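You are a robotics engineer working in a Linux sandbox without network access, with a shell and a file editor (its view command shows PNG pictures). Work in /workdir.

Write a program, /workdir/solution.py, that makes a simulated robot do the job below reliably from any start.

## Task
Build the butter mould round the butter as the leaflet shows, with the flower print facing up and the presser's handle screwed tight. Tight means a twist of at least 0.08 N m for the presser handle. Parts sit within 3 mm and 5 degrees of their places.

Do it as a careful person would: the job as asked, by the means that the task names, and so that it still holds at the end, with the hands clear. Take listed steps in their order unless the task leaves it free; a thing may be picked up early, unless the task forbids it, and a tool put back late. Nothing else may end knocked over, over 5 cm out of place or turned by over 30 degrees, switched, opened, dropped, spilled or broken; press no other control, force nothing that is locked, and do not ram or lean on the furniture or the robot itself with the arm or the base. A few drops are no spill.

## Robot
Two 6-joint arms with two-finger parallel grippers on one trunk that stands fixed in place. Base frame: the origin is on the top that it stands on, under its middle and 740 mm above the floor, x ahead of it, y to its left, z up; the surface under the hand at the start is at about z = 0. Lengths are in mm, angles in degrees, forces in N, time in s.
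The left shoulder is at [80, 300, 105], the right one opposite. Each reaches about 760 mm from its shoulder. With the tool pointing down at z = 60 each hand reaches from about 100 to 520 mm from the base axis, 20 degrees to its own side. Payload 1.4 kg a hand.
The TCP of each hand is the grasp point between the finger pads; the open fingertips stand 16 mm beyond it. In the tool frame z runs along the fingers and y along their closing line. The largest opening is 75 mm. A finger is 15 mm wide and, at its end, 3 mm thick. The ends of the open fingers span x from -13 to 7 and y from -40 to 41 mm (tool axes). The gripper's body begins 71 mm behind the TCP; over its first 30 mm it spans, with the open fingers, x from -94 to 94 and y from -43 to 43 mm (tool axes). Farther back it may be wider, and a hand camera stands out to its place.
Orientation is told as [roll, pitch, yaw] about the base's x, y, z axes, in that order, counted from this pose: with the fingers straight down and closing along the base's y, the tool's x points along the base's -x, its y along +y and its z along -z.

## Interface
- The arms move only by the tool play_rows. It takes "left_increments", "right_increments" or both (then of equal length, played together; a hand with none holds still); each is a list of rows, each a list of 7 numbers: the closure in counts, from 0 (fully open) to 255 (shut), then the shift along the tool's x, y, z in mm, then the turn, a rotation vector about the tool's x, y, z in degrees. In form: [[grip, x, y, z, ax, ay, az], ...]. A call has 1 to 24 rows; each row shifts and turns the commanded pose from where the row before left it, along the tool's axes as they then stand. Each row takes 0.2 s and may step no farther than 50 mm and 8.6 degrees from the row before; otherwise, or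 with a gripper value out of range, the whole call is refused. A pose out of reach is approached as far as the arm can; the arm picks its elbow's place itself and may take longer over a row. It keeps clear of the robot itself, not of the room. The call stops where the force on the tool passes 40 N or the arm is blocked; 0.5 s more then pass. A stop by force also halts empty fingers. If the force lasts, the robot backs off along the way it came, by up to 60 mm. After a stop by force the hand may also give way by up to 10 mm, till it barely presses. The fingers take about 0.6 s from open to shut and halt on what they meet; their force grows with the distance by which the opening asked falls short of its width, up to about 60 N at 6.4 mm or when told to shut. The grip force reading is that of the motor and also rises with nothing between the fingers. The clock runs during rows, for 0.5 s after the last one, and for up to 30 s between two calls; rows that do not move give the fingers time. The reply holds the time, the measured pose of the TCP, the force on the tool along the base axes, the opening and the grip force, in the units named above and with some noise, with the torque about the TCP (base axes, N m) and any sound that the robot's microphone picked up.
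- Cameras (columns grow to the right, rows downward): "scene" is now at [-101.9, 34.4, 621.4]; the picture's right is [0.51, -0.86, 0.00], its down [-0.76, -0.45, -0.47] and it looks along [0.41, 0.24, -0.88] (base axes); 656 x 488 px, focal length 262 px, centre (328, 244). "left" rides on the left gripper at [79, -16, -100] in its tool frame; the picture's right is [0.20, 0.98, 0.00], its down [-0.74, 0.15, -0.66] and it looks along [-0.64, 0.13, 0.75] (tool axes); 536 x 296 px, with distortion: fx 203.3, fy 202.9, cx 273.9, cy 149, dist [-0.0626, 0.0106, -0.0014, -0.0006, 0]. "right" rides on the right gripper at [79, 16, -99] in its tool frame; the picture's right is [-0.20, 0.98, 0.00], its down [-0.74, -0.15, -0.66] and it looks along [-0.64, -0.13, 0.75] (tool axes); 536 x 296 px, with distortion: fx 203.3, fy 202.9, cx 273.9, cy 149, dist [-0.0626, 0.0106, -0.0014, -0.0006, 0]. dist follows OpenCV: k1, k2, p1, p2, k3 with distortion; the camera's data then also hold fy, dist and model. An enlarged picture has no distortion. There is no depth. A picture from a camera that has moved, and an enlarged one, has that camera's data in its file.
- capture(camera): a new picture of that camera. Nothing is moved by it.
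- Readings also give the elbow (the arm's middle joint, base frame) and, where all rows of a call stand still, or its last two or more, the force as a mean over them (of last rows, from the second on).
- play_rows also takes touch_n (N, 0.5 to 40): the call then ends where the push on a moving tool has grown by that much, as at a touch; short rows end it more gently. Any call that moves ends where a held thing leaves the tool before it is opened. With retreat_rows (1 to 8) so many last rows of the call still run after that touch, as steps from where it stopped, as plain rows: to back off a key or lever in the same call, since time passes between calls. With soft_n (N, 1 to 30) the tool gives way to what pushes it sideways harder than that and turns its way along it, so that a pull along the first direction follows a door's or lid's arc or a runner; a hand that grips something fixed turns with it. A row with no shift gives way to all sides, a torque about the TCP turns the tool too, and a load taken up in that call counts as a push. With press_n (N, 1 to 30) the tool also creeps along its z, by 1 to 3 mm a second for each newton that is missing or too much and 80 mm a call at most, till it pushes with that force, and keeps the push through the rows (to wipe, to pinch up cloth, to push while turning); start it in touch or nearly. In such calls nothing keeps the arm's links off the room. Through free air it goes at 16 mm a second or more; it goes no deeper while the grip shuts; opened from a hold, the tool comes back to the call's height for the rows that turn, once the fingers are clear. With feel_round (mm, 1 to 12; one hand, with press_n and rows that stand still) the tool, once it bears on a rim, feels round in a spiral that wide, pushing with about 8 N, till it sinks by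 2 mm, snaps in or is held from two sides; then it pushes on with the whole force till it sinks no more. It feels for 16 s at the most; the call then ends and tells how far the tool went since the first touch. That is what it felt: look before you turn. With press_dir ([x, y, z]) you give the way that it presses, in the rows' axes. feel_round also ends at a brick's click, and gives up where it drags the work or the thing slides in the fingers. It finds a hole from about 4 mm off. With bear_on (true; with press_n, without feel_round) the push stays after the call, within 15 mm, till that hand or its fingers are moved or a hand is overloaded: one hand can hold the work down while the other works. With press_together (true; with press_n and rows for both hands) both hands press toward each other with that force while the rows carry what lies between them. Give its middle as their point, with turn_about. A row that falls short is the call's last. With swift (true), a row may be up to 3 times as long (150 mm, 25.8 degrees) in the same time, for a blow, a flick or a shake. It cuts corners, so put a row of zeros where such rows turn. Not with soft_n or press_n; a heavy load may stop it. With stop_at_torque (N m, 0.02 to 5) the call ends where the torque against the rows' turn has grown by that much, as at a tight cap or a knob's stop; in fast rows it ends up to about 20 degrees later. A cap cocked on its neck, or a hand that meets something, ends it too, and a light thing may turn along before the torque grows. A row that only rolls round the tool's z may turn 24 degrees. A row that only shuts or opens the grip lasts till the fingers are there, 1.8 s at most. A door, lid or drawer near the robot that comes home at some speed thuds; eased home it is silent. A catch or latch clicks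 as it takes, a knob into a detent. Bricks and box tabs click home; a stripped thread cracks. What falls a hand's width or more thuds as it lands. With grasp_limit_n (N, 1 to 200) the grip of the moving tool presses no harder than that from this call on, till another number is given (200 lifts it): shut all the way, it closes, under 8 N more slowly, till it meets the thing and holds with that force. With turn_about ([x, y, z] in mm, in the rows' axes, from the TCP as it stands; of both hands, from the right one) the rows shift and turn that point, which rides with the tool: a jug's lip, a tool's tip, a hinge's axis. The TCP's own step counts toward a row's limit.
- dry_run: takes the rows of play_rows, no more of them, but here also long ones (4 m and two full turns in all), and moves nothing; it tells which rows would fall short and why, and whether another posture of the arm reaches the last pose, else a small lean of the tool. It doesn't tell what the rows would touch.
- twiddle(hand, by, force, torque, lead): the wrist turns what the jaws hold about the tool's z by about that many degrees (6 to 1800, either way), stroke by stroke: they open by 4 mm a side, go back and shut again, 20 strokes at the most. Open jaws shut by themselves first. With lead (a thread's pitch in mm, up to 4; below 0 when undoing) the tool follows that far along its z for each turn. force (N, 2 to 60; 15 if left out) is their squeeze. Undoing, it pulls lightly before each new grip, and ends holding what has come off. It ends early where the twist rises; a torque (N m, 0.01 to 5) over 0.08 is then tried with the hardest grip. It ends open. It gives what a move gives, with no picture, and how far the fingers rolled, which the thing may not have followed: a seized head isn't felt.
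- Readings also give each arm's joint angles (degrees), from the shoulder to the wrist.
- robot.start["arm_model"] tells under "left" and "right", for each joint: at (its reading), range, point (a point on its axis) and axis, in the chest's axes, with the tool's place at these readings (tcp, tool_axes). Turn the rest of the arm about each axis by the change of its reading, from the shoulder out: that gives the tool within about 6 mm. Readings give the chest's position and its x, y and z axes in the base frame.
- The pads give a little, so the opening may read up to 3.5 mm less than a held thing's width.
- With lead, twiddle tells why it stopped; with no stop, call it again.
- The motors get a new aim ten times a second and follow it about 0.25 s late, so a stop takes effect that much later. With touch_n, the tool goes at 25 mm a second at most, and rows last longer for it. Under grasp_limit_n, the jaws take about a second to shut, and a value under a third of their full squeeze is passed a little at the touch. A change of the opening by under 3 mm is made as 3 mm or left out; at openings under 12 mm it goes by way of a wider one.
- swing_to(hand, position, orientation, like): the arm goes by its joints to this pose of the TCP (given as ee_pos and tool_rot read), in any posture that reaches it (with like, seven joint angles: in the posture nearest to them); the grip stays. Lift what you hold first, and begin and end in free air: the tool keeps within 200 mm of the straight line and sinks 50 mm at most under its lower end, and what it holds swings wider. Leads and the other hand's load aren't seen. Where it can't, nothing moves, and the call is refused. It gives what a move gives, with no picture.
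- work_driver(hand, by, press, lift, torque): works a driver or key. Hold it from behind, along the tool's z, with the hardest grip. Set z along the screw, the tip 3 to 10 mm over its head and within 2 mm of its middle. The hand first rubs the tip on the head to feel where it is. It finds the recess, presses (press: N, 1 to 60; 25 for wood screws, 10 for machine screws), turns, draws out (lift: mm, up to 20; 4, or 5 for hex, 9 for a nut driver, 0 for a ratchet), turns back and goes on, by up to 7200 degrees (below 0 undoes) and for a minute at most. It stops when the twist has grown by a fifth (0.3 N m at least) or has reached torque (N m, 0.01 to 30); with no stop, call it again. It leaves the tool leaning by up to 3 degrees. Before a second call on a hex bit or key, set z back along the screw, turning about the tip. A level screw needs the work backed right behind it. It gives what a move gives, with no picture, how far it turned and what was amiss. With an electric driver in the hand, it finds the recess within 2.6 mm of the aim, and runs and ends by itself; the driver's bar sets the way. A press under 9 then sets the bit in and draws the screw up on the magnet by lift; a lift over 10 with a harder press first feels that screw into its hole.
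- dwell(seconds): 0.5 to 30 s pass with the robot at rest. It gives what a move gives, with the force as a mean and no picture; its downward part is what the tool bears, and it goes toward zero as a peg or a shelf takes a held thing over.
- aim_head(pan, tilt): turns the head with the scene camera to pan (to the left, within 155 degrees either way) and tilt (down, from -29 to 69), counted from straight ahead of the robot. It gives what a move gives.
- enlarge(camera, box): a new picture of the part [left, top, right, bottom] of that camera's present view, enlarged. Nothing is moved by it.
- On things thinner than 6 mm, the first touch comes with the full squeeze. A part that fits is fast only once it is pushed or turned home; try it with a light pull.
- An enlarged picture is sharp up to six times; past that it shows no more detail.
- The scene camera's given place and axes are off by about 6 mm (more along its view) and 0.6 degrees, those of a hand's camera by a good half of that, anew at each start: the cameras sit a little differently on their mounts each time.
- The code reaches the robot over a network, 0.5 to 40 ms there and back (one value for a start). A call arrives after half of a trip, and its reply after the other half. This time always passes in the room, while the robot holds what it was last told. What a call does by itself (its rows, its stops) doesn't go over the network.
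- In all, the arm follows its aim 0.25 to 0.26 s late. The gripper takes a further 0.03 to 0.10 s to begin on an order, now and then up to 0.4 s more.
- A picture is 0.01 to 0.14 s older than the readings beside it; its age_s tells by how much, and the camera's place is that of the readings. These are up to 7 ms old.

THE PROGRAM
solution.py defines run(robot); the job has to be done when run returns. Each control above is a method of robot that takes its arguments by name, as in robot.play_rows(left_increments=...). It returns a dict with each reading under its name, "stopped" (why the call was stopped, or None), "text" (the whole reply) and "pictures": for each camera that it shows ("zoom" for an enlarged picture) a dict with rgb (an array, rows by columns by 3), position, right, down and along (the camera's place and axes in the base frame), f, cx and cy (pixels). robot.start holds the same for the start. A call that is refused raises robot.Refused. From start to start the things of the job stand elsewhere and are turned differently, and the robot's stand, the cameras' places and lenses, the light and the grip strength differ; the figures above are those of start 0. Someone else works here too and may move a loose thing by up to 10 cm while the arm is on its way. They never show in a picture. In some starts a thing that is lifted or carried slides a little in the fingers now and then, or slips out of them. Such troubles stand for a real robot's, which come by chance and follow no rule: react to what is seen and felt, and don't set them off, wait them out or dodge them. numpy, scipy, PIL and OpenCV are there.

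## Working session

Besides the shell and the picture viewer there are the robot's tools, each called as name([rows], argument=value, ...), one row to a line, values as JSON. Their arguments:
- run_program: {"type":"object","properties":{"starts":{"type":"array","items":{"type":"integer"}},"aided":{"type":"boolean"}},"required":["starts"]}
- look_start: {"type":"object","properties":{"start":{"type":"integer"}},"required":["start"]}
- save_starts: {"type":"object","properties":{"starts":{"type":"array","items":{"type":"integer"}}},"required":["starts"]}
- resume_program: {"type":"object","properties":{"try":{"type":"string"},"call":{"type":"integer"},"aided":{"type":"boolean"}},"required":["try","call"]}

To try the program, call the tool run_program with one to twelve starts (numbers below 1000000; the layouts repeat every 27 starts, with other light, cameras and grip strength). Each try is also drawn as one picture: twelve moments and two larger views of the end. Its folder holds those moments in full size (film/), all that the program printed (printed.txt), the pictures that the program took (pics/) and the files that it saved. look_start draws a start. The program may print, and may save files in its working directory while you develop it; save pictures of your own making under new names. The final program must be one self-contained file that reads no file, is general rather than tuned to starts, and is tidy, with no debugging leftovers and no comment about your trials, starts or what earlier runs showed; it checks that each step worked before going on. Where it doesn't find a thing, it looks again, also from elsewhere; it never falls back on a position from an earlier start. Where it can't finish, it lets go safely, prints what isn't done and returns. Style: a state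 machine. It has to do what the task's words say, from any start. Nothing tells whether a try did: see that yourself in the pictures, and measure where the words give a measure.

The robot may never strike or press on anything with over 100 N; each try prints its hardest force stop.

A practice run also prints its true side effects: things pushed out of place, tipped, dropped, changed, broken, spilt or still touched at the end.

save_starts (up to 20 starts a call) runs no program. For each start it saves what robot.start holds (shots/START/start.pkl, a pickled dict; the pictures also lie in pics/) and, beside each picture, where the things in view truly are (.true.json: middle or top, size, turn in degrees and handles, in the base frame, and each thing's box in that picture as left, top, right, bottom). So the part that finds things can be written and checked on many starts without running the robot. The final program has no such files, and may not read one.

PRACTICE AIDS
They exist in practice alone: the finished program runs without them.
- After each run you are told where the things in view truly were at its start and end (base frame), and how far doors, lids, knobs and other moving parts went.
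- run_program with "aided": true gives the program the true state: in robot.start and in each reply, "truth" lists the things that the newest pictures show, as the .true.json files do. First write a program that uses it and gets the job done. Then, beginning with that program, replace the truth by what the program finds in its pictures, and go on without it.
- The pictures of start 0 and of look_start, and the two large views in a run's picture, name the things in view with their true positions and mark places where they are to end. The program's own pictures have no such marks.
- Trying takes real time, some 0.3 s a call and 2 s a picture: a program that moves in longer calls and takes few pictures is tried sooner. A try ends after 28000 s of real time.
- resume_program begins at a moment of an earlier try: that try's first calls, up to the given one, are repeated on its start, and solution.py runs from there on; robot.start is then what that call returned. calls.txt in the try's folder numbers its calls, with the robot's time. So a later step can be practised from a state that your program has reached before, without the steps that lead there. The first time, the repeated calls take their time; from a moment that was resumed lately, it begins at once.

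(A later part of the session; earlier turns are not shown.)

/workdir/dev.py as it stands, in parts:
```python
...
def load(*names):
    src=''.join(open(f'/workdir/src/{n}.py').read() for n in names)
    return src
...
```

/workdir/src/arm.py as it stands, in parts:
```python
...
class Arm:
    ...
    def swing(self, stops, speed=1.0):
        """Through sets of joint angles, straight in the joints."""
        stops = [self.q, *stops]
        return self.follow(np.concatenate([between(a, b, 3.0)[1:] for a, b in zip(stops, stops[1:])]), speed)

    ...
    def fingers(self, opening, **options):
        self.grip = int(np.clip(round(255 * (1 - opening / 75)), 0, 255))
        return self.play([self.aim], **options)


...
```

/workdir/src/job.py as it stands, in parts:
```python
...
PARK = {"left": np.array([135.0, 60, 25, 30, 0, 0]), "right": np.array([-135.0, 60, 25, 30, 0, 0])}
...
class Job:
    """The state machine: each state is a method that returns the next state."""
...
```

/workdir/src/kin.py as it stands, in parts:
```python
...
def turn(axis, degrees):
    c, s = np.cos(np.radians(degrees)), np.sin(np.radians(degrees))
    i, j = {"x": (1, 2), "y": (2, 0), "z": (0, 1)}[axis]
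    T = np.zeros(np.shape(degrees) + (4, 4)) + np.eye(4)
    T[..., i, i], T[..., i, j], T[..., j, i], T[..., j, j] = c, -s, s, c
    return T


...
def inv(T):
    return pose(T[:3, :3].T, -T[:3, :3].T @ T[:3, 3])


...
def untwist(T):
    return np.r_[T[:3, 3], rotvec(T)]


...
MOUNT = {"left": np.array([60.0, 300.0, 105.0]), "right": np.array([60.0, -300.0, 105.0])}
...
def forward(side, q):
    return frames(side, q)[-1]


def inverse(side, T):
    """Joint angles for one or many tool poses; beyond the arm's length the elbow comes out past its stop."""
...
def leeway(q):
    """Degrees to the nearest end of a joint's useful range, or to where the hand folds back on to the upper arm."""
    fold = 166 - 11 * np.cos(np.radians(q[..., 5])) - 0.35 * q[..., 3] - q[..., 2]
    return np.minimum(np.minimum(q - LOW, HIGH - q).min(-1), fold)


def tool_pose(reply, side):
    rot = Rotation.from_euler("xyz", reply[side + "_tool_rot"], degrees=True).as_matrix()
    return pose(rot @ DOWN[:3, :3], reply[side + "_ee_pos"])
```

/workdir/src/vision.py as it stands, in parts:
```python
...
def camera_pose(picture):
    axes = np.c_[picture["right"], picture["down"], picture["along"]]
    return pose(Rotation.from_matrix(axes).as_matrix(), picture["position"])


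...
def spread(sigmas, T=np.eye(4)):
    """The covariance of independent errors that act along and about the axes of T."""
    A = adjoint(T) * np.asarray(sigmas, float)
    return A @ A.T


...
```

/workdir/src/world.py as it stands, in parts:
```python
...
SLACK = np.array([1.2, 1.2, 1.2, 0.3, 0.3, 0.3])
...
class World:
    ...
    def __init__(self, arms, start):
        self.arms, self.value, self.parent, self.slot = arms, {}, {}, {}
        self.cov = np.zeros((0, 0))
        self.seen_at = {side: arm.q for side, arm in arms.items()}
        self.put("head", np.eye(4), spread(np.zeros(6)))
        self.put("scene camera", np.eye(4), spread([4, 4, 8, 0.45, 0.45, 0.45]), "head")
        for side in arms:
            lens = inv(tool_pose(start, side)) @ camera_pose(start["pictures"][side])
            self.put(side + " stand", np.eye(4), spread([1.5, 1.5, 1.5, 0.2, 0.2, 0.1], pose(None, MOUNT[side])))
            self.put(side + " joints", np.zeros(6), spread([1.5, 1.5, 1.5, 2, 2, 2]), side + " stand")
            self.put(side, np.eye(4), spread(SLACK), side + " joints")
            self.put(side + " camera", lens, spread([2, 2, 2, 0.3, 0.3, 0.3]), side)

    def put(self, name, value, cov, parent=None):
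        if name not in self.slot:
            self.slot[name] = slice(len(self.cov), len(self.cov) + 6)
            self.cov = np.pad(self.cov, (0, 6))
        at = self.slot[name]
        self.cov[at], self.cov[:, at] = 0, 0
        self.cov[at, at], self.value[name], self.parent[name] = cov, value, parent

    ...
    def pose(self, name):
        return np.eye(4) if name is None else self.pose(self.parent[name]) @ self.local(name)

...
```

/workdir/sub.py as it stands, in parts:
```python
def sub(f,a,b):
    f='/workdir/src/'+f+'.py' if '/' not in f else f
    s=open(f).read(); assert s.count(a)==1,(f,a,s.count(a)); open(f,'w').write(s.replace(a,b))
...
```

```bash
cd /workdir; cat src/job.py src/harness.py build.py sm.sh lg.sh ov.py sub.py; cat tmp/p1.py; nproc
```

```text
# ---------------------------------------------------------------- the job

PARK = {"left": np.array([135.0, 60, 25, 30, 0, 0]), "right": np.array([-135.0, 60, 25, 30, 0, 0])}
SQUEEZE = {"butter": 5.0}


class Job:
    """The state machine: each state is a method that returns the next state."""

    def __init__(self, robot):
        self.robot = robot
        self.arms = {side: Arm(robot, side) for side in MOUNT}
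        self.world = World(self.arms, robot.start)
        self.eyes = Eyes(robot, self.world)
        self.filled, self.trued, self.leg, self.setbacks = {}, set(), None, 0

    def run(self, state):
        while state:
            mark(self, state)
            state = state()

    # ---- helpers

    @property
    def arm(self):
        return self.arms[self.leg.side]

    @property
    def kind(self):
        return kind_of(self.leg.name)

    def balls(self, side):
        held = [np.c_[apply(self.world.value[n], skin(kind_of(n))[:, :3]), skin(kind_of(n))[:, 3]]
                for n in self.world.children(side) if kind_of(n) in BULK]
        return np.concatenate([hand_balls(side, self.arms[side].reading("opening")), *held])

    def travel(self, side, q, speed=1.0):
        arm = self.arms[side]
        path = find_path(self.world, side, arm.q, q, self.balls(side))
        trace("travel", side, q, "none" if path is None else len(path))
        return path is not None and arm.swing(path, speed)

    def park(self, side):
        return np.abs(self.arms[side].q - PARK[side]).max() < 5 or self.travel(side, PARK[side])

    def target(self):
        """Where the carried part is to end, going by how the mould really stands."""
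        leg = self.leg
        return self.seat(leg.goal) @ leg.place if leg.goal else leg.place

    def seat(self, goal):
        world, T = self.world, PLACES[goal]
        if kind_of(goal) in ("end", "yoke", "presser"):
            a, b = (apply(world.value[self.filled[side]] @ inv(PLACES[side]), [T[0, 3], PLACES[side][1, 3], 93])
                    for side in ("side A", "side B"))
            skew = np.degrees((b[0] - a[0]) / 64) if goal != "presser" else 0
            T = flat(*((a + b) / 2)[:2], skew) @ shift(-T[0, 3]) @ T
        if goal == "handle":
            return world.pose("presser") @ shift(z=BULK["presser"][2])
        return world.pose("base") @ T

    def posture(self, T, hold, height, skew=None):
        return entering(self.world, self.leg.side, skew, T, hold, height)[0]

    def pick_posture(self, height):
        return self.posture(self.source @ self.leg.spin, self.leg.grip.T, height, SKEW_OUT.get(self.kind))

    def place_posture(self, height, offset=np.eye(4)):
        skew = SKEW_IN.get(self.kind) if self.leg.goal else None
        return self.posture(self.target() @ offset, inv(self.world.value[self.leg.name]), height, skew)

    def misplacement(self):
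        """Shift and turn of the part from its target, in the target's axes."""
        return untwist(inv(self.target()) @ self.world.pose(self.leg.name))

    def holding(self):
        return -4.5 < self.arm.reading("opening") - self.leg.grip.width < 2.5

    def setback(self, reason, state):
        trace("SETBACK", reason)
        self.setbacks += 1
        self.reason = reason
        return state if self.setbacks < 1 else self.give_up

    def watch(self, tries=0):
        """Look at the carried part and the mould together, as a whole and close up."""
        leg, eyes, world = self.leg, self.eyes, self.world
        near = ["base", *world.children("base")] if leg.goal else []
        seen = False
        for span in (None, 75) if leg.goal else (None,):
            view = eyes.snap(leg.side, span and eyes.middle(leg.name), span)
            seen |= eyes.note(view, leg.name, tries, least=0.35)
            for name in near:
                eyes.note(view, name, least=0.4)
            show(self, view, "watch")
        trace("watch", seen, self.misplacement(), "in hand", untwist(world.value[leg.name] @ leg.spin @ leg.grip.T))
        return seen

    # ---- states

    def wake(self):
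        """Raise each hand, find its camera's true place by its fingers, and swing the arm out of the head's view."""
        for side, arm in self.arms.items():
            raised = np.array([-np.sign(MOUNT[side][1]) * 10, -5, 85, 20, 0, 0])
            arm.swing([arm.q - [0, 35, 0, 0, 0, 0], raised])
            for opening in (75, 25):
                arm.fingers(opening)
                view = self.eyes.snap(side)
                self.eyes.note(view, side, tries=2, least=0.3)
                show(self, view, "fingers")
            trace("lens", side, untwist(inv(self.eyes.mount[side]) @ self.world.value[side + " camera"]))
            arm.swing([np.r_[PARK[side][0], raised[1:]], PARK[side]])
        return self.survey

    def survey(self):
        for side in MOUNT:
            self.park(side)
        self.eyes.survey()
        return self.choose

    def choose(self):
        """Plan the next move for the first step of the leaflet that is not done."""
        world = self.world
        wanting = [goal for goal in PLACES if goal not in self.filled]
        if not wanting:
            return self.finish
        kind = kind_of(wanting[0])
        names = [n for n in world.things() if kind_of(n) == kind and n not in self.filled.values()]
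        if not names or "base" not in world.value:
            return self.setback(f"no {kind} or no base in sight", self.survey)
        goals = {goal: self.seat(goal) for goal in wanting if kind_of(goal) == kind}
        leg = choose_leg(world, names, goals, self.leg and self.leg.side, self.eyes.bare)
        if leg is None:
            return self.setback(f"the {kind} is out of reach", self.survey)
        self.leg = leg._replace(place=inv(goals[leg.goal]) @ leg.place) if leg.goal else leg
        self.source = world.pose(leg.name)
        self.entry = 14 if world.parent[leg.name] == "rack" else 4
        trace("LEG", leg.name, leg.side, leg.goal, "lean", np.degrees(np.arctan2(-leg.grip.T[2, 0], -leg.grip.T[2, 2])), leg.grip.T[:3, 3], leg.cost, leg.place[:3, 3])
        self.park(next(side for side in MOUNT if side != leg.side))
        return self.approach if leg.side in self.trued else self.true_up

    def true_up(self):
        """Before an arm's first work, look over the table with its camera to learn how far its readings are off."""
        side, world = self.leg.side, self.world
        offsets = [world.pose(n)[:2, 3] - MOUNT[side][:2] for n in ("base", "rack", self.leg.name) if n in world.value]
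        for x, y in sorted(offsets, key=lambda offset: np.linalg.norm(offset) > 550):
            if self.travel(side, np.array([np.clip(np.degrees(np.arctan2(y, x)), -60, 60), -15, 105, 80, 0, 0])):
                view = self.eyes.snap(side)
                good = self.eyes.true_up(view)
                show(self, view, "true up")
                if good:
                    break
        self.trued.add(side)
        return self.approach

    def approach(self):
        """Bring the hand over the part and find it with the hand's camera."""
        leg, world = self.leg, self.world
        self.arm.fingers(min(leg.grip.width + 18, 75))
        if not self.travel(leg.side, above(world, leg.side, self.source @ leg.spin @ leg.grip.T, leg.grip.depth + 70)):
            return self.setback("no way to the part", self.survey)
        view = self.eyes.snap(leg.side)
        found = self.eyes.take_in(view, leg.name)
        show(self, view, "approach")
        if not found:
            world.forget(leg.name)
            return self.setback(f"the {leg.name} is gone", self.survey)
        moved = untwist(inv(self.source) @ world.pose(leg.name))
        if np.abs(moved).max() > 15:
            trace("MOVED", moved)
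            return self.choose
        return self.grasp

    def grasp(self):
        leg, world, arm, kind = self.leg, self.world, self.arm, self.kind
        self.source = world.pose(leg.name)
        if not self.travel(leg.side, self.pick_posture(leg.grip.depth + 12), 0.7):
            return self.setback("no way down to the part", self.survey)
        seen = False
        for span in (None, 80):
            view = self.eyes.snap(leg.side, span and apply(self.source @ leg.spin, leg.grip.T[:3, 3]), span)
            seen |= self.eyes.note(view, leg.name, 1)
            show(self, view, "grasp")
        if not seen:
            trace("UNSEEN")
            self.unseen = getattr(self, "unseen", 0) + 1
            return self.approach if self.unseen < 3 else self.setback("unseen", None)
        self.source = world.pose(leg.name)
        arm.follow([self.pick_posture(h) for h in np.linspace(leg.grip.depth + 6, 2.5, 4)], 0.3)
        arm.follow([self.pick_posture(0)], 0.1)
        off = untwist(inv(world.pose(leg.side)) @ self.source @ leg.spin @ leg.grip.T)
        arm.fingers(0, grasp_limit_n=SQUEEZE.get(kind, 200))
        trace("grasp", off, arm.reading("opening"), arm.reading("finger_force"))
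        if not self.holding():
            return self.setback(f"missed the {leg.name}", self.survey)
        nominal = inv(leg.spin @ leg.grip.T)
        doubt = [1.5, 0.5, 1.5, 4, 4, 4] if kind == "handle" else [1.2, 0.3, 1.2, 0.6, 1.5, 0.6]
        world.put(leg.name, twist(off * [1, 0, 1, 0, 1, 0]) @ nominal, spread(doubt, inv(nominal)), leg.side)
        lift = max(self.entry + CLEAR, 20)
        arm.follow([self.pick_posture(h) for h in np.linspace(2, lift, 4)], 0.25)
        return self.carry

    def carry(self):
        leg, world, kind = self.leg, self.world, self.kind
        self.gates = list(GATES[kind]) if leg.goal else [0]
        aside = shift(y=20) if leg.goal and kind == "side" else np.eye(4)
        tool = self.target() @ aside @ inv(world.value[leg.name])
        arrived = self.holding() and self.travel(leg.side, above(world, leg.side, tool, self.gates[0] + 35), 0.7)
        if not self.holding():
            return self.setback(f"lost the {leg.name}", self.survey)
        if not arrived:
            return self.setback("no way to the mould", self.survey)
        world.loosen(leg.name, spread([2.5, 0.1, 2.5, 0.3, 3, 0.3], inv(world.value[leg.name])))
        view = self.eyes.snap(leg.side)
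        self.eyes.note(view, leg.name, 2, least=0.35)
        self.eyes.take_in(view, "base") if leg.goal else None
        show(self, view, "carry")
        return self.line_up if leg.goal else self.set_down

    def set_down(self):
        arm = self.arm
        arm.follow([self.place_posture(12)], 0.4)
        self.watch()
        arm.follow([self.place_posture(h) for h in (6, 2)], 0.15)
        arm.follow([self.place_posture(-2)], 0.08, free=False)
        trace("down", self.misplacement())
        return self.release

    def line_up(self):
        """Come down to just over the next gate, by sight."""
        arm, gate = self.arm, self.gates[0]
        if self.misplacement()[2] > gate + 25:
            arm.follow([self.place_posture(gate + 14, shift(y=5 if self.kind == "side" else 0))], 0.4)
        self.watch()
        for height in (7, 3):
            arm.follow([self.place_posture(gate + height)], 0.1, free=gate == GATES[self.kind][0])
            trace("  fk ", self.misplacement(), arm.aim - arm.q)
            self.watch()
        return self.push

    def push(self):
        """Press the part lightly through the gate, feeling round if it bears on the rim."""
        leg, arm, gate = self.leg, self.arm, self.gates[0]
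        depth, through = max(gate - 7, leg.grip.drop - 2), max(gate - 2.5, leg.grip.drop + 1.5)
        arm.follow([self.place_posture(h) for h in np.linspace(gate + 1, depth, 3)], 0.06, free=False)
        trace("pushed", self.misplacement(), arm.reading("force"))
        for size in (1.5, 2.5, 3.5):
            if self.misplacement()[2] > through and self.kind != "butter":
                bias = -np.clip(self.misplacement()[:2], -2, 2)
                path = [self.place_posture(depth, shift(*bias + size * np.sin([a / 3, a]))) for a in np.arange(1, 19) * np.pi / 3]
                arm.play(arm.leading(path))
                trace("wiggled", self.misplacement(), arm.reading("force"))
        if self.misplacement()[2] > through and self.kind not in ("butter", "handle"):
            self.watch()
            return self.setback(f"the {leg.name} does not go in", self.survey)
        self.gates.pop(0)
        if self.kind == "handle":
            return self.screw
        floor = self.gates[0] + 10 if self.gates else leg.grip.drop - 1
        if depth > floor:
            arm.follow([self.place_posture(h) for h in np.linspace(depth, floor, 6)], 0.2, free=False)
        if self.gates:
            return self.line_up
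        self.watch()
        return self.release

    def release(self):
        leg, world, arm, kind = self.leg, self.world, self.arm, self.kind
        arm.relax()
        arm.fingers(leg.grip.width + (7 if leg.grip.width < 20 and leg.goal else 14))
        hold, T = inv(world.value[leg.name]), world.pose(leg.name)
        if leg.goal:
            world.put(leg.name, inv(world.pose("base")) @ self.target(), spread([1, 1, 2, 1.5, 1.5, 1]), "base")
        else:
            self.eyes.stand(leg.name, shift(*(T - leg.place)[:2, 3]) @ leg.place, (3, 3, 3))
        skew = SKEW_IN.get(kind) if leg.goal else None
        arm.follow([self.posture(T, hold, h, skew) for h in np.linspace(2, leg.grip.depth + 10, 4)], 0.25)
        return self.check

    def check(self):
        leg, world = self.leg, self.world
        seen = False
        for span in (None, 90):
            view = self.eyes.snap(leg.side, span and self.eyes.middle(leg.name), span)
            self.eyes.note(view, "base")
            seen |= self.eyes.note(view, leg.name, 1)
            show(self, view, "check")
        trace("CHECK", leg.name, seen, self.misplacement())
        if leg.goal:
            self.filled[leg.goal] = leg.name
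        return self.choose

    def screw(self):
        return None

    def finish(self):
        return None

    def give_up(self):
        print("Not done:", self.reason)
        return None


def run(robot):
    job = Job(robot)
    job.run(job.wake)


# ================================================================ development harness
import pickle, os, time, traceback
np.set_printoptions(precision=2, suppress=True, linewidth=200)
LOG = open("log.txt", "w")
os.makedirs("ov", exist_ok=True); os.makedirs("ck", exist_ok=True)
class Counted:
    def __init__(s, robot, n=0): s._r, s.n, s.t = robot, n, 0
    def __getattr__(s, k):
        v = getattr(s._r, k)
        if k in ("start", "Refused"): return v
        def call(**kw):
            s.n += 1; r = v(**kw); s.t = r.get("time_s", s.t)
            if r.get("stopped"): trace("STOPPED", k, r["stopped"])
            if "out of reach" in r.get("text", ""): trace("STOPPED reach", r["text"].split("out of reach")[1][:150].replace("\n", " "))
            snd = r.get("sound") or r.get("sounds")
            if snd: trace("SOUND", snd)
            elif any(w in r.get("text", "") for w in ("hear", "sound", "thud", "click", "crack")): trace("TEXT", r["text"][-300:])
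            return r
        return call
ROBOT = None
def trace(*a):
    print(f"{ROBOT.n:4d} {ROBOT.t:5.0f}", *[f"{x:.2f}" if isinstance(x, (float, np.floating)) else x for x in a], file=LOG, flush=True)
def show(job, view, label):
    w = job.world; view.T = w.pose(view.camera); k = 1.5
    im = cv2.resize(view.rgb, None, fx=k, fy=k, interpolation=cv2.INTER_CUBIC)
    names = [n for n in w.things() if n not in SCENERY and np.linalg.norm(w.pose(n)[:3, 3] - view.T[:3, 3]) < (450 if view.camera != "scene camera" else 2000)]
    for n in names + ([kind_of(view.camera)] if label == "fingers" else []):
        s = Samples(w.shape(n), w.pose(n), view, w.surroundings(view, [n]), 7.0)
        if not len(s.edge): continue
        off, tr = s.offsets(w.pose(n), 2.5)
        for p, o, t in zip(s.pixels, off, tr):
            c = (0, 255, 0) if abs(o) < 0.8 and t > .3 else ((0, 200, 255) if t > .3 else (255, 0, 255))
            cv2.circle(im, tuple(np.round(((p + .5) * k - .5) * 16).astype(int).tolist()), 14, c, -1, cv2.LINE_AA, 4)
    cv2.putText(im, f"{ROBOT.n} {label}", (4, 16), 0, 0.55, (255, 255, 0), 2)
    cv2.imwrite(f"ov/{ROBOT.n:04d}.jpg", im[..., ::-1], [cv2.IMWRITE_JPEG_QUALITY, 88])
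class Saver(pickle.Pickler):
    def persistent_id(s, o):
        if o is ROBOT: return "ROBOT"
        if isinstance(o, type) and globals().get(o.__name__) is o: return o.__name__
class Loader(pickle.Unpickler):
    def persistent_load(s, k): return globals()[k]
def mark(job, state):
    trace("==", state.__name__, job.leg.name if job.leg else "")
    for v in [job.eyes.table, *job.eyes.lens.values()]:
        if v is not None: v.slopes = {}
    if job.eyes.table is not None: job.eyes.table.maps = {"table": job.eyes.table.maps["table"]}; job.eyes.table.colour = None
    for v in job.eyes.lens.values(): v.colour = v.rgb = None
    for a in job.arms.values(): a.reply = {k: v for k, v in a.reply.items() if k != "pictures"}
    if state.__name__ in CHECKPOINTS:
        with open(f"ck/{ROBOT.n:04d}.pkl", "wb") as f: Saver(f).dump((job, state.__name__, ROBOT.n))
CHECKPOINTS = ("choose", "line_up", "push", "screw", "check", "grasp", "give_up", "carry")
def run(robot):
    global ROBOT
    ROBOT = Counted(robot); t0 = time.time()
    try:
        if RESUME:
            job, state, ROBOT.n = Loader(open(RESUME, "rb")).load()
            job.run(getattr(job, ENTER or state))
        else:
            job = Job(ROBOT); job.run(job.wake)
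    except Exception:
        trace(traceback.format_exc()); print(traceback.format_exc()[-600:])
    trace("END real", time.time() - t0, "cpu", time.process_time())
import sys,re,os
# build.py final | dev [checkpoint [state [extra.py]]]
src=''.join(open(f'/workdir/src/{n}.py').read() for n in 'head kin shape vision find parts arm world eyes plan job'.split())
a=sys.argv[1:]+[None]*4
if a[0]=='final':
    src=''.join(l for l in src.splitlines(True) if not re.match(r'\s*(trace|show|mark)\(',l))
else:
    src+=open('/workdir/src/harness.py').read()+f"RESUME={a[1] and a[1]!='-' and os.path.abspath(a[1])!r}\nENTER={(a[2] if a[2]!='-' else None)!r}\n"+(open(a[3]).read() if a[3] else '')
open('/workdir/solution.py','w').write(src); compile(src,'solution.py','exec'); print(len(src.splitlines()),'lines')
#!/bin/bash
# sm.sh RUN... : one summary per run
for r in "$@"; do for d in runs/$r*; do echo "## $d: $(grep -c wiggled $d/log.txt) wiggles; legs: $(grep ' LEG ' $d/log.txt | awk '{printf "%s%s ", substr($4,1,2), ($0 ~ /None/ ? "~" : "")}')"; grep 'SETBACK\|MOVED\|UNSEEN\|STOPPED\|SOUND\|TEXT\|Error\|END\|CHECK.*False' $d/log.txt | sed 's/  */ /g' | cut -c1-200; done; done
#!/bin/bash
# lg.sh RUN [from [to]] : filtered log
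grep -v ' note \| travel \| identify \| scenery \| == ' runs/$1*/log.txt | awk -v a=${2:-0} -v b=${3:-99999} '($1+0>=a && $1+0<=b) || $1+0==0' | sed 's/  */ /g; s/\[ /[/g' | cut -c1-170
import sys,glob
from PIL import Image
# ov.py RUN COLS call numbers... -> tmp/a.png
fs=[f'{glob.glob("runs/"+sys.argv[1]+"*")[0]}/ov/{int(n):04d}.jpg' for n in sys.argv[3:]]; cols=int(sys.argv[2])
ims=[Image.open(f) for f in fs]; w=min(804,1500//cols); h=w*444//804
W=Image.new('RGB',(w*cols,h*((len(ims)+cols-1)//cols)))
for k,i in enumerate(ims): i.thumbnail((w,h),Image.LANCZOS); W.paste(i,(w*(k%cols),h*(k//cols)))
W.save('tmp/a.png')
def sub(f,a,b):
    f='/workdir/src/'+f+'.py' if '/' not in f else f
    s=open(f).read(); assert s.count(a)==1,(f,a,s.count(a)); open(f,'w').write(s.replace(a,b))
def between(f,a,b,new):
    f='/workdir/src/'+f+'.py'; s=open(f).read(); assert s.count(a)==1,(f,a,s.count(a)); i=s.index(a); j=s.index(b,i+1) if b else len(s)
    open(f,'w').write(s[:i]+new+s[j:])
exec(open('dev.py').read()); exec(load('find','arm','world','eyes','plan'))
KIND={'butter mould base':'base','flower print plate':'plate','chilled butter block':'butter','grooved side board':'side','end board':'end','clamping yoke':'yoke','presser plate':'presser','presser handle':'handle','milk setting bowl':'bowl','butter saucer':'saucer','leaflet':'leaflet','board rack':'rack','cream crock':'crock'}
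def truth_world(n):
    class R: start=pickle.load(open(f'shots/{n}/start.pkl','rb'))
    arms={s:Arm(R,s) for s in MOUNT}; w=World(arms,R.start); seen=set(); c=0
    for f in glob.glob(f'shots/{n}/pics/*.true.json'):
        for x in json.load(open(f))['things']:
            k=KIND[x['name']]; key=(k,*x['centre'])
            if key in seen or k in('side','end'): continue
            seen.add(key); T=flat(*x['centre'][:2],x['yaw']+{'yoke':90,'handle':-90,'leaflet':180}.get(k,0))
            if k=='yoke': c+=1; k=f'yoke {c}'
            w.put(k,T@(LYING if k=='handle' else shift(z=x['foot_top_z'][0]+3*(k=='base'))),np.eye(6))
    for b,T in IN_RACK.items(): w.put(b,T,np.eye(6),'rack')
    return w
free=lambda p:(p[:,0]>60).all() and (np.abs(p[:,1])<500).all()
if __name__=='__main__':
  for n in [int(a) for a in sys.argv[1:]] or range(27):
    w=truth_world(n); out=[]; t0=time.time(); busy=None; filled=set(); done=set()
    for kind in ('plate','butter','side','side','end','end','yoke','yoke','presser','handle'):
        names=[m for m in w.things() if kind_of(m)==kind and m not in done]
        goals={g:w.pose('base')@T for g,T in PLACES.items() if kind_of(g)==kind and g not in filled}
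        if not names: out.append(kind[:2]+':?'); continue
        s=kind[:2]+':'
        for _ in range(4):
            leg=choose_leg(w,names,goals,busy,free)
            if leg is None: s+='NONE'; g=list(goals)[0]; w.put(names[0],PLACES[g],np.eye(6),'base'); filled.add(g); done.add(names[0]); break
            busy=leg.side; G=leg.grip.T; lean=np.degrees(np.arctan2(-G[2,0],-G[2,2]))
            s+=f"{leg.side[0]}{lean:.0f}"+('o' if kind not in('side','handle') and abs(G[0,3])>12 else '')+('e' if leg.grip.width==58 else 'c' if kind=='side' and leg.grip.depth<12 else '')
            if leg.goal: s+=f'({leg.cost:.0f})' if leg.cost>3 else ''; w.put(leg.name,PLACES[leg.goal],np.eye(6),'base'); filled.add(leg.goal); done.add(leg.name); break
            s+='>'; w.put(leg.name,leg.place,np.eye(6))
        out.append(s)
    print(n,' '.join(out),f'{time.time()-t0:.0f}s',flush=True)
2
```

```bash
cd /workdir; cat tmp/c1.py; ls tmp/*.py; cat dev.py; ls runs
```

```text
import sys; A=sys.argv[1:]; sys.argv=sys.argv[:1]
exec(open('tmp/p1.py').read().split("if __name__")[0]); import re
from PIL import Image
def errors(run,limit=99):
    n=int(run.split('start')[1])%27; w=truth_world(n); log=open(f'runs/{run}/log.txt').read()
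    things=[m for m in w.things() if m not in SCENERY]
    scene=Shape.joined([w.shape(m).moved(w.pose(m)) for m in things]); out=[]
    for side in MOUNT:
        j=json.load(open(f'runs/{run}/pics/000_{side}.json')); mount=w.value[side+' camera']
        lens=mount@twist(np.array(re.search(rf'lens {side} \[(.*)\]',log)[1].split(),float)); last=None
        for f in sorted(glob.glob(f'runs/{run}/pics/*_{side}.png'))[3:][:limit]:
            j=json.load(open(f[:-3]+'json')); j['rgb']=np.array(Image.open(f).convert('RGB')); v=View(j)
            tool=v.T@inv(mount); q=inverse(side,tool)
            if last is not None and np.abs(q-last).max()<4: continue
            last=q; v.T=tool@lens
            cov=spread([5,5,5,2.5,2.5,2.5],tool)+spread([3,3,3,1.5,1.5,1.5],tool@shift(*-CRANK))
            r=fit(scene,np.eye(4),cov,[v],make_hand(60).moved(tool),6)
            true=inv(r.T)@tool; e=np.r_[true[:3,3]-tool[:3,3],rotvec(true@inv(tool))]
            sd=np.sqrt(np.diag(adjoint(inv(tool))@r.cov@adjoint(inv(tool)).T))
            if r.support>0.45 and r.amount>60:
                out.append((side,q,tool,true))
    return out

from scipy.optimize import least_squares
for run in A:
    D=errors(run,200); pickle.dump(D,open(f'tmp/err_{run}.pkl','wb'))
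    st=pickle.load(open(f'shots/{int(run.split("start")[1])%27}/start.pkl','rb'))
    for side in MOUNT:
        d=[x for x in D if x[0]==side]
        if len(d)<3: continue
        def res(x): return np.array([untwist(inv(shift(*x[6:9])@forward(side,q+x[:6]))@true)*[1,1,1,3,3,3] for _,q,_,true in d])
        r=least_squares(lambda x:np.r_[res(x).ravel(),x[:6]/3,x[6:]/30],np.zeros(9),loss='soft_l1'); x=r.x
        q0=inverse(side,tool_pose(st,side)); e0=(shift(*x[6:9])@forward(side,q0+x[:6]))[:3,3]-forward(side,q0)[:3,3]
        print(run,side,len(d),'dq',x[:6],'t',x[6:],'start err',e0,'rms',np.sqrt((res(x)**2).mean(0))/[1,1,1,3,3,3])
        if len(d)<12: print(res(x)/[1,1,1,3,3,3])
tmp/c1.py
tmp/col.py
tmp/d1.py
tmp/d2.py
tmp/d3.py
tmp/e1.py
tmp/f1.py
tmp/g.py
tmp/m2.py
tmp/m3.py
tmp/p1.py
tmp/p2.py
tmp/p3.py
tmp/p4.py
tmp/reach.py
tmp/s1.py
tmp/s2.py
tmp/s3.py
tmp/v.py
import pickle, json, time, glob, sys
def load(*names):
    src=''.join(open(f'/workdir/src/{n}.py').read() for n in names)
    return src
exec(load('head','kin','shape','vision','parts'))
np.set_printoptions(precision=2,suppress=True,linewidth=170)
def draw(view, items, others=None, k=2, crop=None):
    im=cv2.resize(view.rgb,None,fx=k,fy=k,interpolation=cv2.INTER_CUBIC)
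    for n,(shape,T) in enumerate(items):
        o=Shape.joined([s.moved(t) for m,(s,t) in enumerate(items) if m!=n]+([others] if others else []))
        s=Samples(shape,T,view,o,5.0)
        if not len(s.edge): continue
        off,tr=s.offsets(T,2.5)
        for p,o_,t in zip(s.pixels,off,tr):
            c=(0,255,0) if abs(o_)<0.8 and t>.3 else ((0,200,255) if t>.3 else (255,0,255))
            cv2.circle(im,tuple(np.round(((p+.5)*k-.5)*16).astype(int).tolist()),16,c,-1,cv2.LINE_AA,4)
    return im
def save(ims,path,cols=2):
    w=max(i.shape[1] for i in ims);h=max(i.shape[0] for i in ims)
    W=np.zeros((h*((len(ims)+cols-1)//cols),w*cols,3),np.uint8)
    for k,i in enumerate(ims): W[h*(k//cols):h*(k//cols)+i.shape[0],w*(k%cols):w*(k%cols)+i.shape[1]]=i
    cv2.imwrite(path,W[...,::-1])
003_start3
004_start4
005_start3
006_start3
007_start3
008_start0
008_start13
008_start14
008_start17
008_start22
008_start24
008_start8
008_start9
009_start9
010_start0
010_start3
010_start9
011_start3
012_start3
013_start0
013_start1
013_start3
013_start9
```

```bash
cd /workdir; ./lg.sh 013_start3 | tail -15; ./lg.sh 013_start0 | grep -v fk | head -50
```

```text
 5 5 lens left [3.34 0.19 -0.86 0.01 0.14 -0.06]
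 12 20 lens right [2.41 -0.34 -1.65 -0.04 0.13 0.14]
 23 28 LEG plate left plate lean 15.00 [-2.59 0. 19.64] 0.82 [403.07 -41.56 28.02]
 26 42 true_up ['base', 'rack', 'butter', 'plate', 'presser', 'yoke 2'] 0.86 335 2.68 [9.63 16.9 5.25 2.9 -0.78 -0.19]
 30 49 STOPPED reach , approached as far as the arm can: row 3 (row 3: the arm would meet the robot's body; short by 17.0 mm and 0.0 degrees) right_ee_pos: [-425.2, -787.
 30 49 SETBACK no way down to the part
 30 49 END real 52.18 cpu 6.82
 5 5 lens left [3.25 -1.34 5.47 -0.04 0.08 -0.01]
 12 19 lens right [-1.73 1.84 0.93 -0.15 -0.13 0.05]
 24 28 LEG plate left plate lean 0.00 [-21. 0. 18.5] 4.23 [432.75 360.68 27.99]
 27 40 true_up ['base', 'rack', 'butter', 'yoke 1', 'yoke 2'] 0.74 406 31.03 [-17.14 -19.49 30.29 -3.35 7.09 -1.72]
 30 46 MOVED [-24.43 21.91 0.01 0. 0. 0.75]
 30 46 LEG plate right None lean 0.00 [42. 0. 18.5] 9.38 [210. -180. 0.]
 35 67 true_up ['plate', 'presser', 'handle'] 0.47 92 1.50 [-3.04 3.45 -0.23 -0.49 -0.22 2.7 ]
 38 71 MOVED [29.38 -18.24 0.02 0.01 -0. -0.68]
 38 71 LEG plate left plate lean -10.00 [-40.26 0. 19.3 ] 5.09 [427.97 365.31 28. ]
 45 95 MOVED [-24.45 16.48 -0. -0. -0. 0.35]
 45 95 LEG plate right None lean 0.00 [42. 0. 18.5] 7.15 [210. -180. 0.]
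 52 120 MOVED [24.59 -15.64 0.02 -0. 0. -0.46]
 52 120 LEG plate left plate lean -10.00 [-40.26 0. 19.3 ] 5.03 [427.64 365.77 27.99]
 59 144 MOVED [-24.19 15.47 0. -0. -0. 0.5 ]
 59 144 LEG plate right None lean 0.00 [42. 0. 18.5] 7.29 [210. -180. 0.]
 66 168 MOVED [23.52 -14.96 0.02 -0. -0. -0.57]
 66 168 LEG plate left plate lean -10.00 [-40.26 0. 19.3 ] 4.91 [427.33 365.96 27.98]
 73 192 MOVED [-23.59 15.98 0. -0. -0. 0.52]
 73 192 LEG plate right None lean 0.00 [42. 0. 18.5] 7.66 [210. -180. 0.]
 80 217 MOVED [23.17 -15.55 0.01 -0. -0. -0.53]
 80 217 LEG plate left plate lean -10.00 [-40.26 0. 19.3 ] 4.85 [426.99 366.11 27.98]
 87 241 MOVED [-22.55 14.14 0.01 -0. -0. 0.66]
 87 241 LEG plate left plate lean 0.00 [-42. 0. 18.5] 7.11 [426.9 366.32 27.98]
 96 250 grasp [-0.59 -1.28 0.51 -4.24 0.02 0.07] 49.30 60.00
 102 259 watch True [1.25 0.67 20.88 -0.43 -0.26 0.85] in hand [0.53 -0.2 0.79 -0.56 0.6 -0.38]
 105 260 watch True [-0.7 -1.03 14.83 -0.75 -0.27 0.56] in hand [0.59 -0.29 0.85 -0.85 0.6 -0.41]
 108 262 watch True [-0.42 -0.8 9.64 -0.41 -0.38 0.41] in hand [0.6 -0.34 0.91 -1.1 0.59 -0.42]
 109 264 pushed [0.88 0.38 2.04 -0.02 -0.14 -0.02] [1.6, 0.0, 4.5]
 112 265 watch True [0.6 0.1 2.08 -0.13 -0.16 0.05] in hand [0.57 -0.38 0.97 -1.3 0.57 -0.42]
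 117 268 CHECK plate True [0.3 -0.19 0.87 -0.34 -0.05 0.01]
 117 268 LEG butter left butter lean 5.00 [-0.87 0. 32.51] 0.24 [422.18 366.77 39.9 ]
 126 280 grasp [-2.09 1.6 -0.13 -0.42 -0.17 0.39] 44.60 6.50
 132 288 watch True [-1.27 -0.12 16.17 0.36 0.01 -0.18] in hand [-5.43 -0.02 3.96 0.12 -0.55 0.19]
 135 290 watch True [-0.6 -0.36 9.69 0.21 -0.17 -0.18] in hand [-5.47 -0.04 4.04 0.17 -0.51 0.22]
 138 291 watch True [0.25 0.07 3.93 0.43 -0.15 0.36] in hand [-5.48 -0.06 4.07 0.21 -0.48 0.25]
 139 293 pushed [-0.35 -0.96 -2.89 -0.08 -0.01 0.16] [1.0, 1.0, 0.0]
 141 293 watch True [-0.34 -1.37 -1.85 -0.01 0.04 0.18] in hand [-5.49 -0.05 4.09 0.22 -0.48 0.22]
 146 297 CHECK butter True [-0.67 -0.98 0.68 0.6 0.05 0.36]
 146 297 LEG side 1 left side A lean 10.00 [-73.26 -0. 72.89] 0.27 [416.44 334.36 19.9 ]
 155 308 grasp [-0.06 1.01 -1.23 0.1 -0.27 -0.03] 11.50 59.60
 161 316 watch True [2.5 5.38 23.56 0.2 -0.3 -0.36] in hand [1.03 -0.11 -2.11 -0.3 0.08 0.04]
 164 318 watch True [1.01 0.51 15.86 -0.05 -0.26 0.01] in hand [1.19 -0.18 -2.29 -0.34 0.15 0.1 ]
 167 319 watch True [1.1 0.05 10.76 -0.03 -0.33 0.08] in hand [1.24 -0.19 -2.35 -0.33 0.2 0.11]
 168 321 pushed [0.67 0. 9.56 -0.18 0.34 0.04] [5.2, -1.0, 3.1]
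 169 326 wiggled [2.01 0.16 6.25 -0.01 0.05 0.21] [4.3, -0.7, 3.0]
 170 330 wiggled [0.21 0.46 6.48 -0.02 0.26 0.33] [5.4, 0.1, 2.3]
 171 334 wiggled [-0.64 0.17 6.21 0.22 0.58 0.21] [5.3, 0.2, 2.5]
 173 334 watch True [-0.84 -0.74 5.86 0.3 0.52 0.14] in hand [1.18 -0.15 -2.27 -0.29 0.2 0.08]
 173 334 SETBACK the side 1 does not go in
 173 334 END real 356.61 cpu 23.24
```

```bash
cd /workdir; cat tmp/d3.py; cat src/x3.py; ls shots/1/pics; python3 - <<'E'
import json
for x in json.load(open('/workdir/shots/1/pics/000_scene.true.json'))['things']: print(x['name'],x['centre'],x['yaw'])
E
```

```text
exec(open('dev.py').read())
from scipy.optimize import linprog
B,P,OK=pickle.load(open('tmp/self.pkl','rb'))
for name,F in (('q4',lambda q:np.c_[np.ones(len(q)),q[:,3]]),('q4 q6',lambda q:np.c_[np.ones(len(q)),q[:,3],np.abs(q[:,5])]),('q4 q6c',lambda q:np.c_[np.ones(len(q)),q[:,3],np.cos(np.radians(q[:,5]))]),('q4 q6c q5',lambda q:np.c_[np.ones(len(q)),q[:,3],np.cos(np.radians(q[:,5])),np.abs(q[:,4])]),('q4 q6c q5s',lambda q:np.c_[np.ones(len(q)),q[:,3],np.cos(np.radians(q[:,5])),q[:,4]*np.sin(np.radians(q[:,5]))])):
    X=F(B); r=linprog(-X.sum(0),A_ub=X,b_ub=B[:,2],bounds=(None,None)); print(name,r.x,np.percentile(B[:,2]-X@r.x,[0,25,50,75,100]))
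import pickle
LOG = open("log.txt", "w")
np.set_printoptions(precision=2, suppress=True, linewidth=170)
def P(*a): print(*a, file=LOG, flush=True)
def run(robot):
    S={}
    for side,s in (('left',1),('right',-1)):
        a=Arm(robot,side); P(side,a.q)
        up=a.q.copy(); up[1]-=35
        a.swing([up,[-10*s,-5,85,20,0,0]]); P(a.q,a.aim-a.q,a.reply['stopped'])
        for o in (75,25):
            a.fingers(o)
            r=robot.capture(camera=side); S[side+str(o)]=r
        a.fingers(75)
        a.swing([[135*s,-5,85,20,0,0],[135*s,45,35,60,0,0]]); P(a.q,a.aim-a.q,a.reply['stopped'])
    r=robot.capture(camera='scene'); S['start']=r
    r=robot.aim_head(pan=robot.start['head pan, tilt'][0],tilt=58)
    S['wide']=robot.capture(camera='scene')
    for i in range(3):
        for j in range(3):
            S[i,j]=robot.enlarge(camera='scene',box=[j*656/3,i*488/3,(j+1)*656/3,(i+1)*488/3])['pictures']['zoom']
    pickle.dump(S,open('shots.pkl','wb'))
000_left.json
000_left.png
000_left.true.json
000_right.json
000_right.png
000_right.true.json
000_scene.json
000_scene.png
000_scene.true.json
butter mould base [309.0, 75.0, 18.0] -98.0
flower print plate [182.0, -327.0, 6.0] -25.0
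chilled butter block [238.0, -162.0, 28.0] -111.0
grooved side board [416.0, 346.0, 46.0] -99.0
end board [318.0, 314.0, 42.0] -9.0
clamping yoke [345.0, 550.0, 21.0] -129.0
grooved side board [371.0, 353.0, 46.0] -99.0
end board [333.0, 406.0, 42.0] -9.0
clamping yoke [517.0, 483.0, 21.0] -102.0
presser plate [115.0, 10.0, 15.0] 73.0
presser handle [396.0, -113.0, 17.0] 37.0
milk setting bowl [444.0, -456.0, 42.0] -105.0
butter saucer [238.0, -162.0, 6.0] -111.0
leaflet [586.0, -85.0, 133.0] -101.0
board rack [371.0, 353.0, 11.0] -99.0
```

```bash
cd /workdir; python3 - <<'E'
from sub import *
sub('world','''        for side in arms:
            lens = inv(tool_pose(start, side)) @ camera_pose(start["pictures"][side])
            self.put(side + " stand", np.eye(4), spread([1.5, 1.5, 1.5, 0.2, 0.2, 0.1], pose(None, MOUNT[side])))
            self.put(side + " joints", np.zeros(6), spread([1.5, 1.5, 1.5, 2, 2, 2]), side + " stand")
            self.put(side, np.eye(4), spread(SLACK), side + " joints")
            self.put(side + " camera", lens, spread([2, 2, 2, 0.3, 0.3, 0.3]), side)
''','''        for side in arms:
            self.add_arm(side, inv(tool_pose(start, side)) @ camera_pose(start["pictures"][side]))

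    def add_arm(self, side, lens):
        """Joints read off by some degrees, in such a way that the tool's position reads about true where it starts."""
        self.put(side + " stand", np.eye(4), spread([4, 4, 4, 0.2, 0.2, 0.1], pose(None, MOUNT[side])))
        self.put(side + " joints", np.zeros(6), spread([1, 1, 1, 4, 2, 3.5]), side + " stand")
        self.put(side, np.eye(4), spread(SLACK), side + " joints")
        self.put(side + " camera", lens, spread([2, 2, 2, 0.3, 0.3, 0.3]), side)
        q, mix = self.arms[side].q, np.eye(len(self.cov))
        mix[self.slot[side + " stand"], self.slot[side + " joints"]][:3] = (forward(side, q) - forward(side, q + np.eye(6)))[:, :3, 3].T
        self.cov = mix @ self.cov @ mix.T
''')
E
```

```text
(no output)
```

```bash
cd /workdir; cat src/x2.py; cat tmp/d2.py | head -30; python3 - <<'E'
import pickle
s=pickle.load(open('/workdir/shots/1/start.pkl','rb'))
print(s.keys()); print(s['arm_model']['left'])
E
```

```text
def run(robot):
    L, R = XH(robot, "left"), XH(robot, "right")
    sc = shot(robot, "scene0", "scene")
    R.joint(hover("right", (380, -250, 250), lean=45))
    p = np.array([300, 0, 330.]); v = sc["position"] - p; v /= np.linalg.norm(v)
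    z = np.array([0.2, 1, 0.]); z -= v * (z @ v); z /= np.linalg.norm(z)
    for name, T in (("side", pose(np.c_[np.cross(v, z), v, z], p)), ("side2", pose(np.c_[np.cross(-v, z), -v, z], p)), ("front", pose(np.c_[v, np.cross(z, v), z], p)), ("back", pose(np.c_[-v, np.cross(z, -v), z], p))):
        q = inverse("right", T)
        if q is None or (q < LOW + 2).any() or (q > HIGH - 2).any(): P(name, "no", q); continue
        R.joint(T)
        robot.aim_head(pan=-10, tilt=40)
        sc = shot(robot, "scene_" + name, "scene")
        zoom_at(robot, name, "scene", sc, apply(T, [-20, 0, -100]), 2.4)["tool"] = R.meas()
        zoom_at(robot, name + "_z", "scene", sc, apply(T, [-10, 0, -30]), 5)["tool"] = R.meas()
    R.joint(hover("right", (420, -200, 330), lean=70))
    L.joint(hover("left", (420, 200, 330), lean=70))
    for H in (R, L):
        for g in (0, 85, 170, 215, 255):
            H.close(g); H.close(g)
            for n, box in (("", None), ("z", [140, 60, 408, 207])):
                s = shot(robot, f"{H.side}{g}{n}", H.side, box); s["tool"] = H.meas(); s["opening"] = H.r[H.side + "_opening"]
            P(g, H.r[H.side + "_opening"], H.r[H.side + "_finger_force"])
        H.close(0)
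    L.joint(hover("left", (300, 450, 150), lean=20))
    R.joint(hover("right", (330, -200, 150), lean=20))
    rng = np.random.default_rng(0)
    for H in (R, L):
        n = 0
        while n < 14:
            p = np.array([398, -45, 0]) + rng.uniform([-90, -60, 110], [30, 60, 170])
            try: T = hover(H.side, p, roll=rng.uniform(-100, 100), lean=rng.uniform(0, 30), swing=rng.uniform(-25, 25))
            except AssertionError: continue
            if H is L and p[1] > -20: continue
            H.joint(T); s = shot(robot, f"cal_{H.side}{n}", H.side); s["tool"] = H.meas(); s["cmd"] = H.cmd
            if n >= 12:
                for k, d in enumerate([(0,0,-6),(0,0,6),(6,0,0),(-6,0,0),(0,6,0),(0,-6,0)]):
                    H.line(shift(*d) @ H.cmd); s = shot(robot, f"cal_{H.side}{n}_{k}", H.side); s["tool"] = H.meas(); s["cmd"] = H.cmd
            n += 1
        H.joint(hover(H.side, (330, MOUNT[H.side][1] * 1.2, 160), lean=20))
    shot(robot, "scene1", "scene")
exec(open('dev.py').read()); exec(load('find','arm','world','eyes','plan'))
from scipy.optimize import least_squares
B,P,OK=pickle.load(open('tmp/self.pkl','rb'))
def dseg(p,a,b):
    t=np.clip(((p-a)*(b-a)).sum(-1)/((b-a)**2).sum(-1),0,1); return np.linalg.norm(p-a-t[...,None]*(b-a),axis=-1)
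def own(q,balls):
    up,fo,li,to=frames('right',q); c=apply(to,balls[:,:3])
    a=up[:,None,:3,3]; b=apply(up,[[0,0,UPPER]])
    return (dseg(c,a,b)-balls[:,3]).min(1),(dseg(c,np.array([60,-300,0.]),np.array([60,-300,105.]))-balls[:,3]).min(1),(dseg(c,np.array([0,0,0.]),np.array([-105,0,600.]))-balls[:,3]).min(1)
hb=hand_balls('right',75)
d1,d2,_=own(B,hb); print('mine',np.percentile(d1,[0,10,50,90,100]),np.percentile(d2,[0,10,50,90,100]))
print('q3',np.percentile(B[:,2],[0,5,50]))
def model(x,q):
    # capsule along tool z
    balls=np.array([[x[0]+(x[1]-x[0])*t,0,x[2]+(x[3]-x[2])*t,0] for t in np.linspace(0,1,12)])
    a,b,_=own(q,balls); return np.minimum(a-x[4],b-x[5])
for x0 in ([-44,0,-170,0,110,90],[-44,-44,-200,-60,110,90],[0,0,-100,-50,130,120]):
    r=least_squares(lambda x:model(x,B),x0,loss='soft_l1',f_scale=3); print(r.x,np.percentile(model(r.x,B),[0,5,25,50,75,95,100]),np.percentile(model(r.x,OK),[0,1,5]))
T=forward('right',P); d=own(P,hb); print('pole',np.c_[d].round(0)[np.argsort(d[2])].tolist())
print('----')
rng=np.random.default_rng(0)
def model(x,q):
    balls=x[:-4].reshape(-1,4); up,fo,li,to=frames('right',q); c=apply(to,balls[:,:3])
    a=apply(up,[[x[-4],0,x[-3]]]); b=apply(up,[[x[-2],0,UPPER]])
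    return (dseg(c,a,b)-balls[:,3]).min(1)
for n in (3,5):
  best=None
  for t in range(25):
    x0=np.r_[np.c_[rng.uniform(-90,90,n),rng.uniform(-30,30,n),rng.uniform(-200,0,n),np.full(n,70)].ravel(),0,-50,0,0]
    r=least_squares(lambda x:np.r_[model(x,B),(x-x0)*.02],x0,loss='soft_l1',f_scale=3)
dict_keys(['stopped', 'text', 'time_s', 'left_ee_pos', 'left_tool_rot', 'left_force', 'left_torque', 'left_opening', 'left_finger_force', 'left_joint angles', 'left_elbow', 'right_ee_pos', 'right_tool_rot', 'right_force', 'right_torque', 'right_opening', 'right_finger_force', 'right_joint angles', 'right_elbow', 'chest position', 'chest axes', 'head pan, tilt', 'pictures', 'arm_model'])
{'at': [-56.55, 23.23, 0.0, 80.07, 76.3, 90.52, -56.1], 'range': [[-148.0, 173.0], [-88.0, 118.0], [0.0, 0.0], [2.0, 175.0], [-88.0, 88.0], [2.0, 178.0], [-118.0, 118.0]], 'point': [[60.0, 300.0, -40.9], [71.0, 316.7, 0.0], [71.0, 316.7, 0.0], [128.4, 403.5, 242.6], [267.5, 614.0, 244.7], [289.5, 647.4, 171.0], [267.6, 614.8, 135.4]], 'axis': [[0.0, 0.0, -1.0], [-0.8344, 0.5512, 0.0], [0.0, 0.0, 0.0], [-0.8344, 0.5512, 0.0], [-0.8344, 0.5512, 0.0], [0.5512, 0.8343, 0.0072], [0.0036, -0.011, 0.9999]], 'slides': [False, False, False, False, False, False, False], 'tcp': [223.1, 615.9, 4.6], 'tool_axes': [[-1.0, -0.0078, 0.0035], [-0.0078, 0.9999, 0.011], [-0.0036, 0.011, -0.9999]]}
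```

View /workdir/shots/1/pics/000_scene.png

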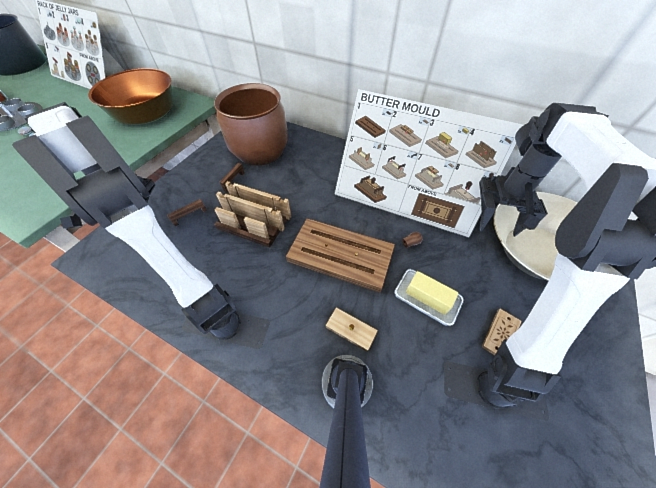

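```bash
cd /workdir; cat > tmp/xp.py <<'E'
def probe(job):
    robot=job.robot._r; rng=np.random.default_rng(1); out=[]
    def rows(ps): return [[0,*untwist(inv(a)@b).tolist()] for a,b in zip(ps,ps[1:])]
    for side,cases in (('right',[('own',150)]),('left',[('other',130)])):
        arm=job.arms[side]; arm.fingers(68)
        arm.swing([np.r_[PARK[side][0],-5,85,20,0,0],np.array([-40. if side=='left' else 0,-5,95,70,0,0])])
        here=forward(side,arm.aim)
        for what,count in cases:
            n=0
            while n<count:
                b=rng.uniform(-50,60) if what=='own' else rng.uniform(10,80)
                d=np.array([np.cos(np.radians(b)),np.sin(np.radians(b)),0]); c=np.array([60,-300,rng.uniform(18,50)])
                R=turn('z',rng.uniform(0,360))@turn('y',180-rng.uniform(-35,50))
                ps=[pose(R[:3,:3],c+d*r) for r in np.arange(230,30,-10)]
                ok=leeway(inverse(side,np.array(ps)))>(-12 if what=='own' else 1)
                k=np.cumprod(ok).sum()
                if k<9: continue
                ps=ps[:k]; qs=inverse(side,np.array(ps))
                mid=forward(side,np.linspace(arm.aim,qs[0],5)[1:-1])
                r=robot.dry_run(**{side+'_increments':rows([here,*mid,*ps])})
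                out.append((what,side,qs,r['text'],{k:v for k,v in r.items() if k not in('pictures','text')})); n+=1
        arm.swing([np.r_[arm.q[0],-5,85,20,0,0],np.r_[PARK[side][0],-5,85,20,0,0],PARK[side]])
    pickle.dump(out,open('probe.pkl','wb'))
Job.survey=probe
E
python3 build.py dev - - tmp/xp.py
```

```text
1740 lines
```

run_program(starts=[1])

```text
start 1: the program ran to its end; ended at 75 s after 305 calls; force stops 0; side effects: none; picture: runs/014_start1/film.png
truly, at the start (base frame, mm): butter mould base middle [309.0, 75.0, 18.0], turned -98.0 degrees; flower print plate middle [182.0, -327.0, 6.0], turned -25.0 degrees; chilled butter block middle [238.0, -162.0, 28.0], turned -111.0 degrees; grooved side board middle [416.0, 346.0, 46.0], turned -99.0 degrees; end board middle [318.0, 314.0, 42.0], turned -9.0 degrees; clamping yoke middle [345.0, 550.0, 21.0], turned -129.0 degrees; grooved side board middle [371.0, 353.0, 46.0], turned -99.0 degrees; end board middle [333.0, 406.0, 42.0], turned -9.0 degrees; clamping yoke middle [517.0, 483.0, 21.0], turned -102.0 degrees; presser plate middle [115.0, 10.0, 15.0], turned 73.0 degrees; presser handle middle [396.0, -113.0, 17.0], turned 37.0 degrees; milk setting bowl middle [444.0, -456.0, 42.0], turned -105.0 degrees; butter saucer middle [238.0, -162.0, 6.0], turned -111.0 degrees; leaflet middle [586.0, -85.0, 133.0], turned -101.0 degrees; board rack middle [371.0, 353.0, 11.0], turned -99.0 degrees
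truly, at the end (base frame, mm): butter mould base middle [309.0, 75.0, 18.0], turned -98.0 degrees; flower print plate middle [182.0, -327.0, 6.0], turned -25.0 degrees; chilled butter block middle [238.0, -162.0, 28.0], turned -111.0 degrees; grooved side board middle [416.0, 346.0, 46.0], turned -99.0 degrees; end board middle [318.0, 314.0, 42.0], turned -9.0 degrees; clamping yoke middle [345.0, 550.0, 21.0], turned -129.0 degrees; grooved side board middle [371.0, 353.0, 46.0], turned -99.0 degrees; end board middle [333.0, 406.0, 42.0], turned -9.0 degrees; clamping yoke middle [517.0, 483.0, 21.0], turned -102.0 degrees; presser plate middle [115.0, 10.0, 15.0], turned 73.0 degrees; presser handle middle [396.0, -113.0, 17.0], turned 37.0 degrees
```

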